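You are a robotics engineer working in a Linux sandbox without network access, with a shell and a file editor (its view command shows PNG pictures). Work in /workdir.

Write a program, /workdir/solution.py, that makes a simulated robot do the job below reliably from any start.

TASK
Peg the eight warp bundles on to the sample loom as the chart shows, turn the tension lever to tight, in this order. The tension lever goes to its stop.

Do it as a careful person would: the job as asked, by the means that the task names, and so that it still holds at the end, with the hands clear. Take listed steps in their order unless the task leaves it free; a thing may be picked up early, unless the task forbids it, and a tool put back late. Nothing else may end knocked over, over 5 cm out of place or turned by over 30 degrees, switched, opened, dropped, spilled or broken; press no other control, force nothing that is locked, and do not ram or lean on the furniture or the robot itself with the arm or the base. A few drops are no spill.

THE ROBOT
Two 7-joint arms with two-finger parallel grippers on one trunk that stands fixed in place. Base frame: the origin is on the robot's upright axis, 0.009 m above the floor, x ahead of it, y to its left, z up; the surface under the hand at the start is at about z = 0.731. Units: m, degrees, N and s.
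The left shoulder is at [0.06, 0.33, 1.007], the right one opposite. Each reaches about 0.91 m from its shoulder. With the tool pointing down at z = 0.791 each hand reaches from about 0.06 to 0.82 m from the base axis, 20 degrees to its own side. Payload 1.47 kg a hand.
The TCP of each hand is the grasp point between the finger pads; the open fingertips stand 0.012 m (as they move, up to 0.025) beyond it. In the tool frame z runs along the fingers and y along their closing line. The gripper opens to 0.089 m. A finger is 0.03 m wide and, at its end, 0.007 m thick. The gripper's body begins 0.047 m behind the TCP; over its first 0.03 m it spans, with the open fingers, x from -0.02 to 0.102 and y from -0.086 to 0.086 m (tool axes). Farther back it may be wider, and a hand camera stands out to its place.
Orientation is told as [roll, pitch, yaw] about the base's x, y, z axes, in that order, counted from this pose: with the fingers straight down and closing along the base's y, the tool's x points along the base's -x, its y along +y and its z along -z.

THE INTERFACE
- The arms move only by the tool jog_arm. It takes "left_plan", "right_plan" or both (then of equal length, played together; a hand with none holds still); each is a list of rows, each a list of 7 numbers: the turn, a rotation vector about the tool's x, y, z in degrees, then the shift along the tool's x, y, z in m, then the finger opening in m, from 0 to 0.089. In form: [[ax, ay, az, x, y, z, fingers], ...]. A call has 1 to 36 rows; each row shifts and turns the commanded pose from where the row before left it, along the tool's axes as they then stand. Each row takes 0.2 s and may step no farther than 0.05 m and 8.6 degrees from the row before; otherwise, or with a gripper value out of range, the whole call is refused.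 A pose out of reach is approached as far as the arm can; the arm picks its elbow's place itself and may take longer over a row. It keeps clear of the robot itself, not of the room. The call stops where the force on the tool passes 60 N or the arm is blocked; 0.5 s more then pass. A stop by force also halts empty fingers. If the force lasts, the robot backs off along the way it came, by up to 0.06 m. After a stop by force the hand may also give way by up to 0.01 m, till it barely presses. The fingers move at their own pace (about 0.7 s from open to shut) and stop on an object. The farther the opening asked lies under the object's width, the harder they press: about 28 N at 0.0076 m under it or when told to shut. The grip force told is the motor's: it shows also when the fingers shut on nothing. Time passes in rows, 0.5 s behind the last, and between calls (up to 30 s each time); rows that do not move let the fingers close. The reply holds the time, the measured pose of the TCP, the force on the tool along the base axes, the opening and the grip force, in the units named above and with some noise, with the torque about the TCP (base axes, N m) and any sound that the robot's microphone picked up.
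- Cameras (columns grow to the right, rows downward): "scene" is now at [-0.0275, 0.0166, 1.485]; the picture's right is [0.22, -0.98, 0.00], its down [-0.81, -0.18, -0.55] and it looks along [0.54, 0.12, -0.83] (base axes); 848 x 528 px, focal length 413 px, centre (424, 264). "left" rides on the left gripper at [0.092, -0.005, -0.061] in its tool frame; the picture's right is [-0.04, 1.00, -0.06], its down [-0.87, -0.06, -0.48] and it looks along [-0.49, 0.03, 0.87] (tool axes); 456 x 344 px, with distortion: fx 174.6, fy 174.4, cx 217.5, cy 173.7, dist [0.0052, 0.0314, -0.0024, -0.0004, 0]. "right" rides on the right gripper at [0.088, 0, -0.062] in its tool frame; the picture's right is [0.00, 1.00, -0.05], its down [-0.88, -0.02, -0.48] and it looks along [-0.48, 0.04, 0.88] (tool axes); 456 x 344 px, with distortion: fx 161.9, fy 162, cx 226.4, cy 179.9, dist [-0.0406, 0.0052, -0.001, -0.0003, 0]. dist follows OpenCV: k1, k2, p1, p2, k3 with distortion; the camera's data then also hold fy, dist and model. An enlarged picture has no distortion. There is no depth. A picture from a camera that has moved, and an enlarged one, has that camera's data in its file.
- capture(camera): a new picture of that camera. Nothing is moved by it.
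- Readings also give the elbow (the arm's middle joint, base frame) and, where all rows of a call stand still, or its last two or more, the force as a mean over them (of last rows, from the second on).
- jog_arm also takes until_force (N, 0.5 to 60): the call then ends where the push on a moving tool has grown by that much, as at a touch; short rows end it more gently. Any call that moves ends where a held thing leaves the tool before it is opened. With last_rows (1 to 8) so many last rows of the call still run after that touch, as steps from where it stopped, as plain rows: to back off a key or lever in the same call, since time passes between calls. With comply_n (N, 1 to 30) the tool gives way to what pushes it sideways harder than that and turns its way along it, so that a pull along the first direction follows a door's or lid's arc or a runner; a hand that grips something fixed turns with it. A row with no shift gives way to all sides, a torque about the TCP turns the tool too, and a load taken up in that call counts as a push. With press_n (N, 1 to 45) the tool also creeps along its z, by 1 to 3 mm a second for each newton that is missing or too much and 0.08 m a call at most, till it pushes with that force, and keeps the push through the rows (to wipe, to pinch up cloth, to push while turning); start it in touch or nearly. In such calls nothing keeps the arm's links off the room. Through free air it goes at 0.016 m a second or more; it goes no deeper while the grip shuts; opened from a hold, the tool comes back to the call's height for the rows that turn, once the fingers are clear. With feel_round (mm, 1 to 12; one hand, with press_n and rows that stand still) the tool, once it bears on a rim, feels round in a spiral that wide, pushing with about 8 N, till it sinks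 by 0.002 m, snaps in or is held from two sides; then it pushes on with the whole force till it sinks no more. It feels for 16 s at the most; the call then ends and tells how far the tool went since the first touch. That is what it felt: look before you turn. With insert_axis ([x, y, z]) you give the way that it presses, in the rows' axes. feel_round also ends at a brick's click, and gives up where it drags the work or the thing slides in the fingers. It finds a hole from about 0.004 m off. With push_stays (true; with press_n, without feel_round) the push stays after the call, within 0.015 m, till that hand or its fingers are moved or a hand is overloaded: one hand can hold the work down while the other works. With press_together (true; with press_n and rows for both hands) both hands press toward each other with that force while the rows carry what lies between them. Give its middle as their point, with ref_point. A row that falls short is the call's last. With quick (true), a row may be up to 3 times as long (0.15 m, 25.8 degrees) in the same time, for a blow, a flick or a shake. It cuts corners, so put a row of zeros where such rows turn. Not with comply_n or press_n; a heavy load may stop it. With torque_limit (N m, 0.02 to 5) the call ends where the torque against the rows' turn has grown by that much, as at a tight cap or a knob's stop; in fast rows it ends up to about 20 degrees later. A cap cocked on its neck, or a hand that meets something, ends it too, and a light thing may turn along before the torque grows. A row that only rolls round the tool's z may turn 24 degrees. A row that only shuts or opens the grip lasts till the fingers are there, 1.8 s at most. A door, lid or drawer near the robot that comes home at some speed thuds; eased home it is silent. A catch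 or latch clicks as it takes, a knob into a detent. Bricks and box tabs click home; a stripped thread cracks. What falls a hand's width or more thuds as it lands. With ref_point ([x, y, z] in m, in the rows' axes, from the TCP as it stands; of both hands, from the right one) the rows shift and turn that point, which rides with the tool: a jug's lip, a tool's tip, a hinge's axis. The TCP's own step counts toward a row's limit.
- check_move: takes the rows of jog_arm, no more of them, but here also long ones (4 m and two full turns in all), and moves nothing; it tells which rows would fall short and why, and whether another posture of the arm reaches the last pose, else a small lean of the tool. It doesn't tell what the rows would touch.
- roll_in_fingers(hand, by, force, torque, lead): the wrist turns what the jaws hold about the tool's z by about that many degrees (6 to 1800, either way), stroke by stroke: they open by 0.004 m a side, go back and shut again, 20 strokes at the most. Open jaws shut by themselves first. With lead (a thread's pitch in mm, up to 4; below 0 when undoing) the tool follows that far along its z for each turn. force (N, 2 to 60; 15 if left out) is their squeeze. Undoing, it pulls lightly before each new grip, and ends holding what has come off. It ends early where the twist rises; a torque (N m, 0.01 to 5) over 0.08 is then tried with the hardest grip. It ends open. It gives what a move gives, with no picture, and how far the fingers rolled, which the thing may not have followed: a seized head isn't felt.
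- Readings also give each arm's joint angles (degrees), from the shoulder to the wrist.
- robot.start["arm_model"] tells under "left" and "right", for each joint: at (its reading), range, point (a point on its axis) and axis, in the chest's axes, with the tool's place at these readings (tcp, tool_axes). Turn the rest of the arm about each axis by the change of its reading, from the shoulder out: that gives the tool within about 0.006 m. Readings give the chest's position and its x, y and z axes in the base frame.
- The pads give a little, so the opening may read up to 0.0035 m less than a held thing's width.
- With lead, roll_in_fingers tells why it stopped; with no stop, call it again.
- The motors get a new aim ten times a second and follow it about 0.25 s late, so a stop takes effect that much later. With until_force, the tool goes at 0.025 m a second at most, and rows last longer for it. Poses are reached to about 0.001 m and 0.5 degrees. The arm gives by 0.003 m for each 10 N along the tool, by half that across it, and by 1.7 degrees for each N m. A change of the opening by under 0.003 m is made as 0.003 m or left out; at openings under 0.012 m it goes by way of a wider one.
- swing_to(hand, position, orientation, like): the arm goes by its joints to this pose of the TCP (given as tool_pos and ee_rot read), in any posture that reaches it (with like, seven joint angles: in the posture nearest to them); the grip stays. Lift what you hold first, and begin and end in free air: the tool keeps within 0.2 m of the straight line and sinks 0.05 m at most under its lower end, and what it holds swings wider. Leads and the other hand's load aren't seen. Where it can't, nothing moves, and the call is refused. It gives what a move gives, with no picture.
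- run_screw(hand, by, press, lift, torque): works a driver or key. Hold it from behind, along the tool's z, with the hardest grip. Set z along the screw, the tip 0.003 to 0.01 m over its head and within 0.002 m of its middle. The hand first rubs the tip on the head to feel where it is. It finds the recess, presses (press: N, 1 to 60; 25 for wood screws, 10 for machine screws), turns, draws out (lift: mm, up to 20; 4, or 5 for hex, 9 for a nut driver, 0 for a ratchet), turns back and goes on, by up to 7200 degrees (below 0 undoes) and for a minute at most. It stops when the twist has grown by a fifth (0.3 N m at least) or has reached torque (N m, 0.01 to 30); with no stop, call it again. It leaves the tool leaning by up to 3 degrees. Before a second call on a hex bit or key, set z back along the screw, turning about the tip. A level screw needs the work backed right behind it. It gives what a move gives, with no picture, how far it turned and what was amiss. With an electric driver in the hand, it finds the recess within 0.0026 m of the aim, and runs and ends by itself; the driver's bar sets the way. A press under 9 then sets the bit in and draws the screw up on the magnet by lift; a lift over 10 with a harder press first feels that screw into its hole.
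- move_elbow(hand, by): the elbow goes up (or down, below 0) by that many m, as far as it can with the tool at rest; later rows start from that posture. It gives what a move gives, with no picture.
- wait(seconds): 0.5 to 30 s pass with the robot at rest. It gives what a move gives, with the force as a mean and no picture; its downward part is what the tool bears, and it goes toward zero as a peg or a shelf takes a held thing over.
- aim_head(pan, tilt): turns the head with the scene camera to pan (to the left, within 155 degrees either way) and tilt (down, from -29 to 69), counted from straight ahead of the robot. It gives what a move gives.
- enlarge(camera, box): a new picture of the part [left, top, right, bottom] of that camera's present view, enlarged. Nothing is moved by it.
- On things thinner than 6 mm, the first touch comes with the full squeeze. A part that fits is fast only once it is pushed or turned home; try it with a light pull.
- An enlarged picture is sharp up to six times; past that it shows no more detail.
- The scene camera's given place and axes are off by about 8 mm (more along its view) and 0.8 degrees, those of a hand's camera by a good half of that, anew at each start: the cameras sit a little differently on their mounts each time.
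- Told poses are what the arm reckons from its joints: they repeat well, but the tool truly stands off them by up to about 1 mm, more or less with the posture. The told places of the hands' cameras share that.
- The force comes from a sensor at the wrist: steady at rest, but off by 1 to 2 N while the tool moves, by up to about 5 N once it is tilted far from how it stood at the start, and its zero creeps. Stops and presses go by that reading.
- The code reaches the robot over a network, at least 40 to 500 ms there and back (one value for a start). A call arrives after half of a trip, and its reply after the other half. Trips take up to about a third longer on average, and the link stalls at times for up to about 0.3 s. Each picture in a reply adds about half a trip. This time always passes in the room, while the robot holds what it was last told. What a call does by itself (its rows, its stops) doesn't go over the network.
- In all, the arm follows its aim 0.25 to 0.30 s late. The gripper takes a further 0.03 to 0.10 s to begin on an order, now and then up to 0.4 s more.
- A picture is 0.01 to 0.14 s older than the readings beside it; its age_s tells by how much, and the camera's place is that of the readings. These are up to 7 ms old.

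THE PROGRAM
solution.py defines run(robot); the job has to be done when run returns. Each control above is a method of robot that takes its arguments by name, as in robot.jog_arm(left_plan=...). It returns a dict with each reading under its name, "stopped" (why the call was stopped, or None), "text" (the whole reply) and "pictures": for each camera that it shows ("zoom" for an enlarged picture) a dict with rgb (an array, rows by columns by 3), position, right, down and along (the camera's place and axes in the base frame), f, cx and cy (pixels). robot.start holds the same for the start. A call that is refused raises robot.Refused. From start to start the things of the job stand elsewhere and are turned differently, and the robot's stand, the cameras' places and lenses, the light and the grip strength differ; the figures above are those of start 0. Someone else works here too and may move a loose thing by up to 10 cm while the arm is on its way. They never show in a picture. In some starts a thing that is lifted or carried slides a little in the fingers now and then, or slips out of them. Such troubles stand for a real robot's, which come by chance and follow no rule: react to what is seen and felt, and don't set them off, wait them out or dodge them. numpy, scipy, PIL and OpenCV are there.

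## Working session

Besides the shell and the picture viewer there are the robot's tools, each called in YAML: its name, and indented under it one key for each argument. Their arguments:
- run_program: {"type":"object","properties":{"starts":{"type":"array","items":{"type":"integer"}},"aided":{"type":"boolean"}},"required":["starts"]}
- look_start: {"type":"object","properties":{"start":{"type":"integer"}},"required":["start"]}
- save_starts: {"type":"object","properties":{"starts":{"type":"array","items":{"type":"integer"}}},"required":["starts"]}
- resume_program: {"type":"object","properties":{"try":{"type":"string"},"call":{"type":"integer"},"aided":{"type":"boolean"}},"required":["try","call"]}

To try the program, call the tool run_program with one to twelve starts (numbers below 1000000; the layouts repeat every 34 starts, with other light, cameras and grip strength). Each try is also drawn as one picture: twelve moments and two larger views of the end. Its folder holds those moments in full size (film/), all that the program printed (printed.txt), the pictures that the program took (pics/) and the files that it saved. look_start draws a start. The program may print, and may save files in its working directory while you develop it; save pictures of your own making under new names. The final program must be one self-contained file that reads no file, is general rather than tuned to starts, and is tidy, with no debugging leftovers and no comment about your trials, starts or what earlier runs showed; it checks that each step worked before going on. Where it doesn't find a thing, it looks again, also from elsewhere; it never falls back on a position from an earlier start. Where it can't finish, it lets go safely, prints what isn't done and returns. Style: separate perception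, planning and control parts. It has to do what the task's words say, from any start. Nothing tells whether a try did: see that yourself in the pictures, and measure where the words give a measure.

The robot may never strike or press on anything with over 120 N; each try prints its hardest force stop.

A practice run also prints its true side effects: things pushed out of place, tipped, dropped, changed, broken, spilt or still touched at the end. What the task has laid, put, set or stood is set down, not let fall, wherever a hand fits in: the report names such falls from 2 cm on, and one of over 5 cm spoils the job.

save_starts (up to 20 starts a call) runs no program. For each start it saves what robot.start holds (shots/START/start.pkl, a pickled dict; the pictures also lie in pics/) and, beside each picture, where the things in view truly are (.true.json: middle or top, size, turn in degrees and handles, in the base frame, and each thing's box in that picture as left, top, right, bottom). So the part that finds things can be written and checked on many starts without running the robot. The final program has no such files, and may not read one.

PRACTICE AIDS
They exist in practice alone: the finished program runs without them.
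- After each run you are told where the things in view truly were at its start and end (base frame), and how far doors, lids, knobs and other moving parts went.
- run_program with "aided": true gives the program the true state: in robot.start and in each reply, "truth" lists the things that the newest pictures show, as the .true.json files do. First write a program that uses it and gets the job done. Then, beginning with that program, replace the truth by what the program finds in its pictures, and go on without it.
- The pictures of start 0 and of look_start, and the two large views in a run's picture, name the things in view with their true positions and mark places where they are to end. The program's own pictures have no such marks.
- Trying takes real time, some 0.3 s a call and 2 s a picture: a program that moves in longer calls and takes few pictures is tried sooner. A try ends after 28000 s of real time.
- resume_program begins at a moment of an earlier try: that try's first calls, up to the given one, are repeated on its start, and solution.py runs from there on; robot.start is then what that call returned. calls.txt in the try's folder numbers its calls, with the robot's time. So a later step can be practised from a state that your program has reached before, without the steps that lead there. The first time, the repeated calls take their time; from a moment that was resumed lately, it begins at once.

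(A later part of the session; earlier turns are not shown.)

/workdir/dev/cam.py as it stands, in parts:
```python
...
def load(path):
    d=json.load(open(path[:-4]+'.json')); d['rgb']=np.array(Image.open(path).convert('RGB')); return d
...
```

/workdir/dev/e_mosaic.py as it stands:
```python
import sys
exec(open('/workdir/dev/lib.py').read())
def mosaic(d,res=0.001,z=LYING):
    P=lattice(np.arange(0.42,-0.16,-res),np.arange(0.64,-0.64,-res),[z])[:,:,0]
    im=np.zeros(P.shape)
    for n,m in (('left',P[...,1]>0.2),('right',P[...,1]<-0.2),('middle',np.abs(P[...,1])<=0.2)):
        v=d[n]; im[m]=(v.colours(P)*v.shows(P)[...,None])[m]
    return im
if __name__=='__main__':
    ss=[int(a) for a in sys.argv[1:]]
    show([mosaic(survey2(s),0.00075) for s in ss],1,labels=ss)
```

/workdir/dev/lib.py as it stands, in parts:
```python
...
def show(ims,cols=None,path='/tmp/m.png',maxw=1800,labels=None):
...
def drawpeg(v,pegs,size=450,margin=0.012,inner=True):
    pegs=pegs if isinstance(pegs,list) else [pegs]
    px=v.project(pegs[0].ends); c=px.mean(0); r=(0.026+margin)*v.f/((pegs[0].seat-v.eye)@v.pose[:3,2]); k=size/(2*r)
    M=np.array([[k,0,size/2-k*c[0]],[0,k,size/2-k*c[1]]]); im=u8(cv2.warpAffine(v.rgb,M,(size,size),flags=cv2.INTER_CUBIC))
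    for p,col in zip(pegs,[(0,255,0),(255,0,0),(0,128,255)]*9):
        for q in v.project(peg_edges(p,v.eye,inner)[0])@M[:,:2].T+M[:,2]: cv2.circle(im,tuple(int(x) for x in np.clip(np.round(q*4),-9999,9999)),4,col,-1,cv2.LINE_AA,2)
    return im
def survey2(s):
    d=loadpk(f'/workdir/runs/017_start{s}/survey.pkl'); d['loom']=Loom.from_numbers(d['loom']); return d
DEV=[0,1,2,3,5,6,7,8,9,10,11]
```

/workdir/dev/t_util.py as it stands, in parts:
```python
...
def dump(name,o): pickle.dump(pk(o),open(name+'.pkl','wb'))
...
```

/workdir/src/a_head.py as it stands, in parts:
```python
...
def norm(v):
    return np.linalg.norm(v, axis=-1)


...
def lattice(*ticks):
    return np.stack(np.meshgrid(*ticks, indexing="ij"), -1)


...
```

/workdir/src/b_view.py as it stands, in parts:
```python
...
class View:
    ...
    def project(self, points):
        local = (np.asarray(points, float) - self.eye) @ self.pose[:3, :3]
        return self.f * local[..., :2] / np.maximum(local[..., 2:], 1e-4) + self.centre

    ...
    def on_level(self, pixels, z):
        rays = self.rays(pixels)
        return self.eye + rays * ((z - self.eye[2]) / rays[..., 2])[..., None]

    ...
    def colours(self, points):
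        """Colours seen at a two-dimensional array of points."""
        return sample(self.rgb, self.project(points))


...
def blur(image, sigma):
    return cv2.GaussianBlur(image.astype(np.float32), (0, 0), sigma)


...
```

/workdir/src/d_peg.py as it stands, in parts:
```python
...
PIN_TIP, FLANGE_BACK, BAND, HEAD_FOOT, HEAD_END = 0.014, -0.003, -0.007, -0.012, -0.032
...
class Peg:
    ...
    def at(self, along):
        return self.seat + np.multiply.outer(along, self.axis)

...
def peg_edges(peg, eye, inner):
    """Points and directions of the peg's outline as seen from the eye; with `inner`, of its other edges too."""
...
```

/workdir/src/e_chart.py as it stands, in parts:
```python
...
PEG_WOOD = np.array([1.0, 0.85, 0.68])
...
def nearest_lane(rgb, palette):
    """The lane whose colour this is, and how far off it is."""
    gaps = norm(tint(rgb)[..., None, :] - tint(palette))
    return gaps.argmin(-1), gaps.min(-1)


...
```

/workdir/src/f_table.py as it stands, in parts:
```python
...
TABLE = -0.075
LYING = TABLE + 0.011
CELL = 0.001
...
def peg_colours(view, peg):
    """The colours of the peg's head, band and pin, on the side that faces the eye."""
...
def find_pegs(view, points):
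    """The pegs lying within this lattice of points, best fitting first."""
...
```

View /tmp/m.png

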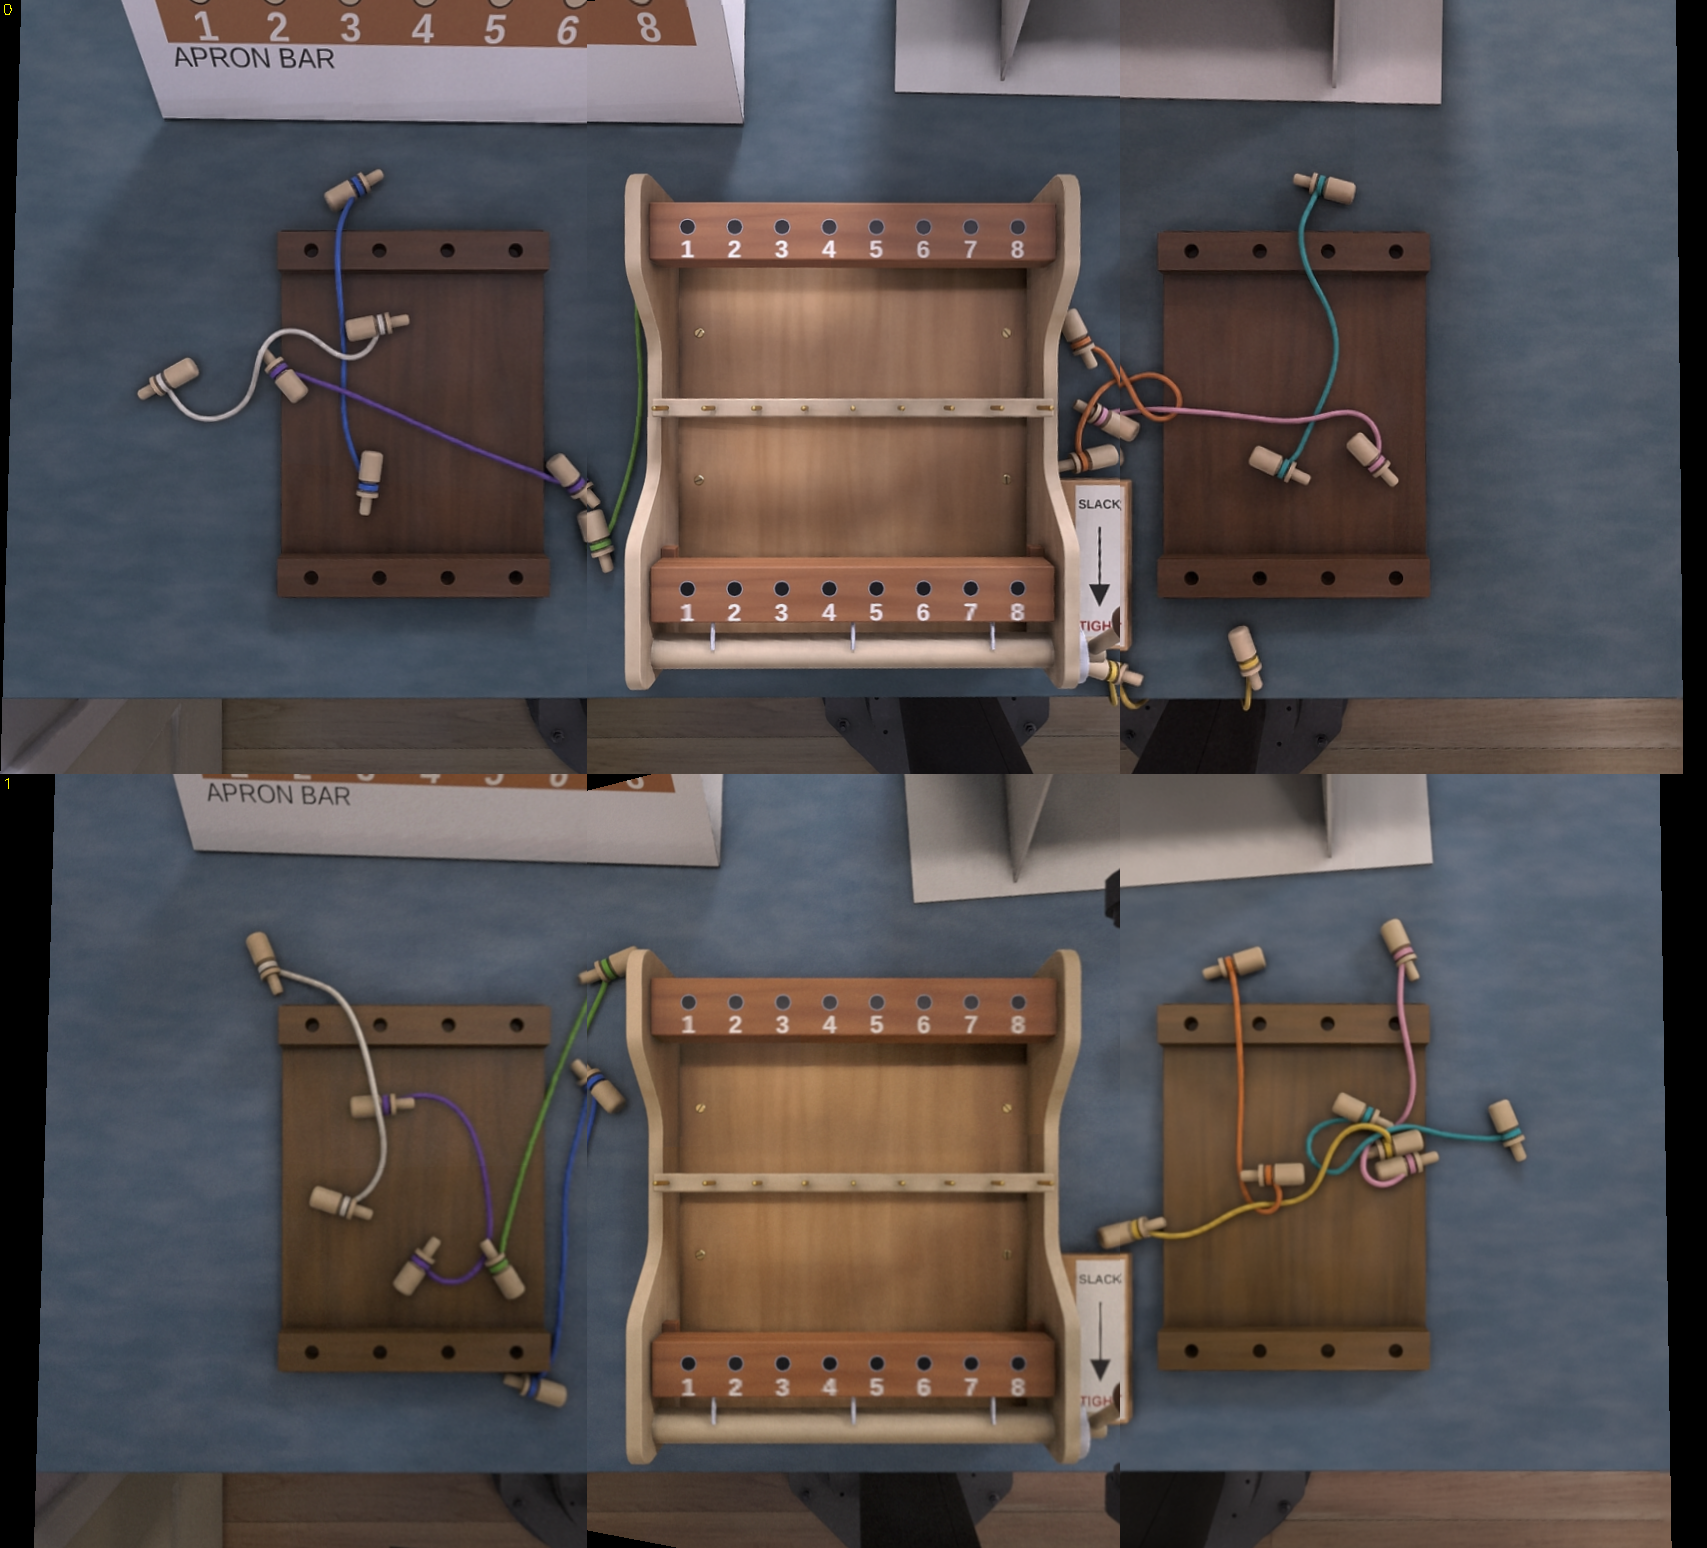

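```bash
cd /workdir && cat > /tmp/a.py <<'E'
exec(open('/workdir/dev/e_mosaic.py').read().split("if __name__")[0])
ss=[2,3,5,6,7,8,9,10]
show([mosaic(survey2(s),0.00135) for s in ss],2,labels=ss,maxw=1900)
E
rm -f /tmp/m.png; python3 /tmp/a.py
```

```text
(no output)
```

View /tmp/m.png

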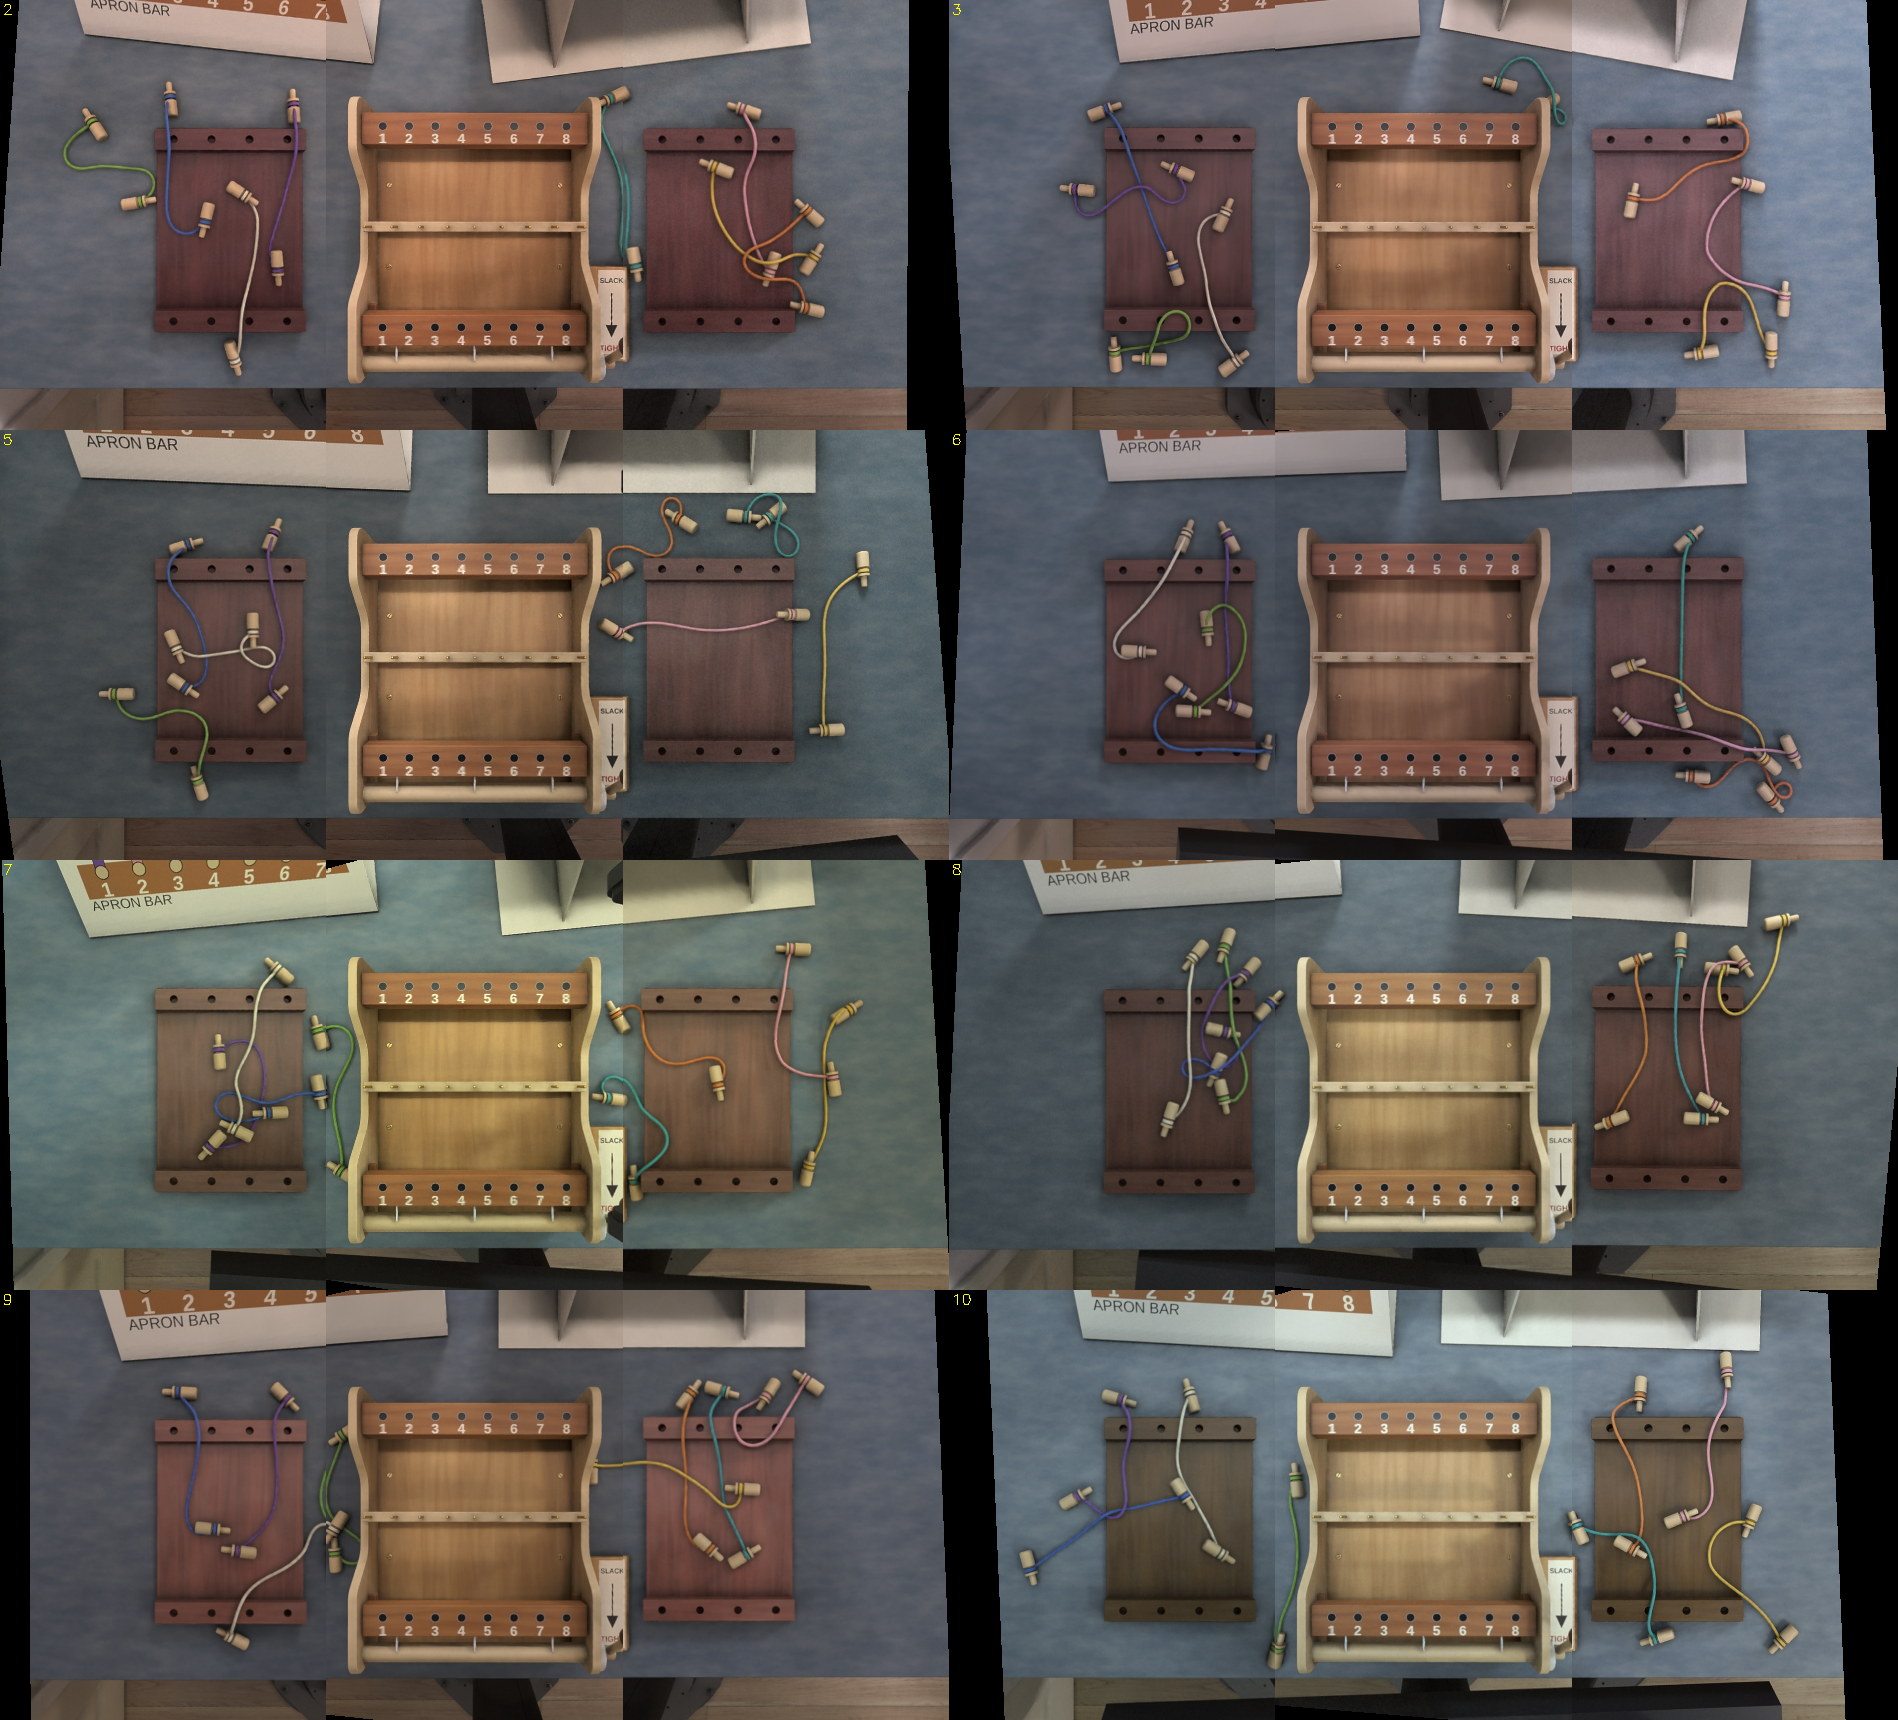

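```bash
cd /workdir && cat > dev/e_pegs.py <<'E'
exec(open('/workdir/dev/lib.py').read())
from multiprocessing import Pool
cv2.setNumThreads(1)
def one(s):
    d=survey2(s); res={}
    for h,y0,y1 in (('left',0.13,0.62),('right',-0.62,-0.13),('middle',-0.2,0.2)):
        v=d[h]
        P=lattice(np.arange(-0.12,0.40,CELL),np.arange(y0,y1,CELL),[LYING])[:,:,0]
        t0=time.time(); fits=find_pegs(v,P); fits.sort(key=lambda f:-f[1]); keep=[]
        for f in fits:
            if all(norm(f[0].at(HEAD_FOOT)-k[0].at(HEAD_FOOT))>0.011 for k in keep): keep.append(f)
        print(s,h,len(fits),round(time.time()-t0,1),' '.join(f'{f[1]:.2f}/{f[2]:.2f}' for f in keep[:10]),flush=True)
        res[s,h]=[(f[0].seat,f[0].axis,f[1],f[2],peg_colours(v,f[0]),drawpeg(v,f[0],150,0.005,False)) for f in keep]
    return res
with Pool(2) as p: rs=p.map(one,DEV)
pickle.dump({k:v for r in rs for k,v in r.items()},open('/tmp/pegs.pkl','wb'))
E
OMP_NUM_THREADS=1 OPENBLAS_NUM_THREADS=1 timeout 560 python3 dev/e_pegs.py | sort -n
```

```text
0 left 40 6.1 0.87/0.86 0.85/0.94 0.84/0.86 0.83/0.94 0.78/0.82 0.77/0.77 0.74/0.89 0.68/0.90 0.47/0.80 0.42/0.51
0 middle 40 5.7 0.79/0.73 0.77/0.77 0.75/0.72 0.33/0.62 0.32/0.62 0.30/0.64 0.30/0.79 0.30/0.77 0.30/0.78 0.29/0.60
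0 right 40 5.8 0.87/0.84 0.86/0.90 0.86/0.90 0.82/0.89 0.81/0.83 0.77/0.94 0.77/0.89 0.76/0.86 0.37/0.64 0.36/0.66
1 left 40 5.8 0.88/0.93 0.82/0.93 0.76/0.88 0.73/0.85 0.72/0.94 0.71/0.82 0.66/0.84 0.62/0.85 0.37/0.60 0.36/0.55
1 middle 40 5.7 0.65/0.61 0.38/0.63 0.37/0.62 0.34/0.63 0.34/0.61 0.31/0.62 0.31/0.61 0.30/0.64 0.30/0.61 0.30/0.60
1 right 40 5.7 0.82/0.89 0.80/0.88 0.79/0.86 0.78/0.86 0.72/0.85 0.71/0.87 0.68/0.71 0.65/0.73 0.42/0.63 0.41/0.62
2 left 40 6.1 0.85/0.80 0.84/0.95 0.81/0.87 0.81/0.88 0.81/0.93 0.79/0.90 0.75/0.81 0.72/0.80 0.42/0.64 0.36/0.58
2 middle 40 5.7 0.35/0.65 0.33/0.61 0.32/0.61 0.31/0.72 0.31/0.62 0.29/0.60 0.29/0.65 0.29/0.60 0.29/0.61 0.28/0.60
2 right 40 5.9 0.85/0.89 0.84/0.91 0.83/0.93 0.81/0.94 0.79/0.82 0.73/0.89 0.72/0.81 0.71/0.75 0.45/0.56 0.40/0.56
3 left 40 5.6 0.84/0.91 0.84/0.93 0.83/0.87 0.82/0.90 0.80/0.92 0.80/0.88 0.80/0.89 0.78/0.89 0.41/0.58 0.36/0.61
3 middle 40 5.7 0.78/0.81 0.35/0.63 0.34/0.61 0.31/0.61 0.31/0.78 0.31/0.62 0.31/0.61 0.31/0.60 0.30/0.65 0.29/0.62
3 right 40 5.8 0.88/0.93 0.82/0.85 0.80/0.85 0.79/0.69 0.77/0.89 0.77/0.73 0.75/0.88 0.42/0.62 0.37/0.57 0.36/0.58
5 left 40 5.7 0.87/0.91 0.86/0.95 0.81/0.94 0.80/0.87 0.76/0.90 0.74/0.83 0.74/0.85 0.68/0.78 0.35/0.60 0.35/0.64
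5 middle 40 5.7 0.76/0.67 0.76/0.61 0.36/0.62 0.34/0.63 0.33/0.62 0.32/0.62 0.32/0.61 0.31/0.62 0.31/0.65 0.31/0.62
5 right 40 5.7 0.85/0.82 0.82/0.90 0.80/0.79 0.80/0.90 0.78/0.95 0.77/0.92 0.73/0.86 0.66/0.79 0.37/0.59 0.35/0.65
6 left 40 5.7 0.85/0.81 0.82/0.93 0.79/0.86 0.79/0.88 0.78/0.89 0.76/0.94 0.70/0.80 0.66/0.86 0.38/0.68 0.37/0.59
6 middle 40 5.7 0.36/0.62 0.33/0.63 0.31/0.61 0.30/0.66 0.30/0.60 0.29/0.60 0.28/0.77 0.28/0.78 0.27/0.61 0.27/0.66
6 right 40 5.5 0.84/0.87 0.82/0.90 0.82/0.85 0.81/0.90 0.79/0.83 0.77/0.81 0.73/0.82 0.70/0.75 0.43/0.63 0.37/0.58
7 left 40 5.8 0.82/0.90 0.82/0.86 0.81/0.86 0.80/0.89 0.80/0.88 0.77/0.87 0.73/0.91 0.68/0.77 0.42/0.62 0.40/0.64
7 middle 40 5.8 0.82/0.76 0.77/0.80 0.35/0.61 0.34/0.61 0.33/0.62 0.29/0.59 0.29/0.64 0.29/0.76 0.28/0.60 0.28/0.60
7 right 40 5.8 0.88/0.85 0.84/0.90 0.80/0.89 0.80/0.92 0.77/0.81 0.77/0.88 0.74/0.82 0.63/0.81 0.40/0.57 0.40/0.61
8 left 40 5.7 0.85/0.91 0.78/0.85 0.75/0.85 0.75/0.79 0.71/0.83 0.67/0.89 0.65/0.82 0.64/0.84 0.49/0.53 0.45/0.65
8 middle 40 5.5 0.37/0.61 0.34/0.63 0.34/0.63 0.34/0.60 0.34/0.62 0.32/0.63 0.32/0.61 0.32/0.79 0.31/0.58 0.30/0.61
8 right 40 5.4 0.85/0.92 0.84/0.94 0.82/0.93 0.81/0.88 0.76/0.85 0.72/0.82 0.69/0.79 0.63/0.78 0.38/0.56 0.36/0.65
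9 left 40 5.9 0.86/0.93 0.86/0.92 0.84/0.87 0.75/0.82 0.74/0.85 0.74/0.70 0.72/0.84 0.71/0.90 0.41/0.62 0.40/0.60
9 middle 40 6.0 0.77/0.82 0.76/0.72 0.60/0.65 0.36/0.61 0.34/0.62 0.33/0.62 0.30/0.65 0.30/0.61 0.30/0.64 0.30/0.61
9 right 40 6.0 0.88/0.88 0.85/0.86 0.84/0.91 0.84/0.93 0.80/0.92 0.80/0.89 0.73/0.87 0.72/0.85 0.40/0.63 0.40/0.60
10 left 40 5.7 0.82/0.90 0.81/0.90 0.78/0.86 0.77/0.92 0.70/0.74 0.69/0.89 0.68/0.82 0.66/0.77 0.38/0.59 0.35/0.54
10 middle 40 5.7 0.70/0.79 0.62/0.80 0.36/0.60 0.32/0.62 0.32/0.61 0.28/0.61 0.28/0.59 0.28/0.78 0.28/0.60 0.28/0.59
10 right 40 5.7 0.88/0.78 0.87/0.86 0.85/0.94 0.81/0.81 0.80/0.92 0.80/0.79 0.77/0.88 0.76/0.83 0.38/0.59 0.37/0.57
11 left 40 5.9 0.85/0.92 0.85/0.87 0.84/0.88 0.78/0.85 0.75/0.86 0.68/0.83 0.65/0.79 0.44/0.54 0.41/0.54 0.36/0.59
11 middle 40 6.0 0.80/0.79 0.57/0.66 0.35/0.61 0.35/0.61 0.34/0.60 0.34/0.60 0.32/0.65 0.30/0.61 0.30/0.60 0.30/0.61
11 right 40 6.0 0.83/0.91 0.81/0.92 0.81/0.79 0.80/0.90 0.76/0.88 0.71/0.80 0.69/0.89 0.45/0.81 0.42/0.63 0.40/0.60
```

```bash
cd /workdir && cat > dev/e_cords.py <<'E'
exec(open('/workdir/dev/lib.py').read())
R=pickle.load(open('/tmp/pegs.pkl','rb'))
def silhouette(view,peg,points):
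    pts=view.on_level(view.project(peg_edges(peg,view.eye,False)[0]),points[0,0,2])
    cells=np.round((pts-points[0,0])[:,1::-1]/CELL).astype(np.int32)
    return cv2.fillConvexPoly(np.zeros(points.shape[:2],np.uint8),cv2.convexHull(cells),1)>0
def cord_lanes(rgb,palette):
    tones=blur(np.sqrt(rgb+4.0),0.6)
    ridge=np.zeros(rgb.shape[:2])
    for a in np.arange(8)*np.pi/8:
        step=np.round(4.2*np.array([np.cos(a),np.sin(a)])).astype(int)
        one,two=(tones-np.roll(tones,k*step,(0,1)) for k in (1,-1))
        ridge=np.maximum(ridge,np.minimum(one,two).max(-1))
    lanes,gaps=nearest_lane(blur(rgb,0.7),palette)
    return ridge,lanes,gaps
ims=[]
for s,h in [(int(a[:-1]),{'l':'left','r':'right'}[a[-1]]) for a in sys.argv[1:]]:
    d=survey2(s); v=d[h]; pal=d['palette']; fits=[f for f in R[s,h] if f[2]>0.55]
    bal=PEG_WOOD/np.median([f[4][0] for f in fits],0); bal*=170
    y0=0.12 if h=='left' else -0.58
    P=lattice(np.arange(-0.12,0.38,CELL),np.arange(y0,y0+0.46,CELL),[TABLE+0.008])[:,:,0]
    rgb=(v.colours(P)*bal).astype(np.float32)
    ridge,lanes,gaps=cord_lanes(rgb,pal)
    col=pal/pal.max(1,keepdims=True)*255
    ims+=[rgb[::-1,::-1],np.clip(ridge*100,0,255)[::-1,::-1],(col[lanes]*np.clip(1.5-gaps/0.12,0,1)[...,None])[::-1,::-1],(col[lanes]*((ridge>0.7)&(gaps<0.14))[...,None])[::-1,::-1]]
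show(ims,4,maxw=1850)
E
rm -f /tmp/m.png; python3 dev/e_cords.py 8l 7l 1r
```

```text
(no output)
```

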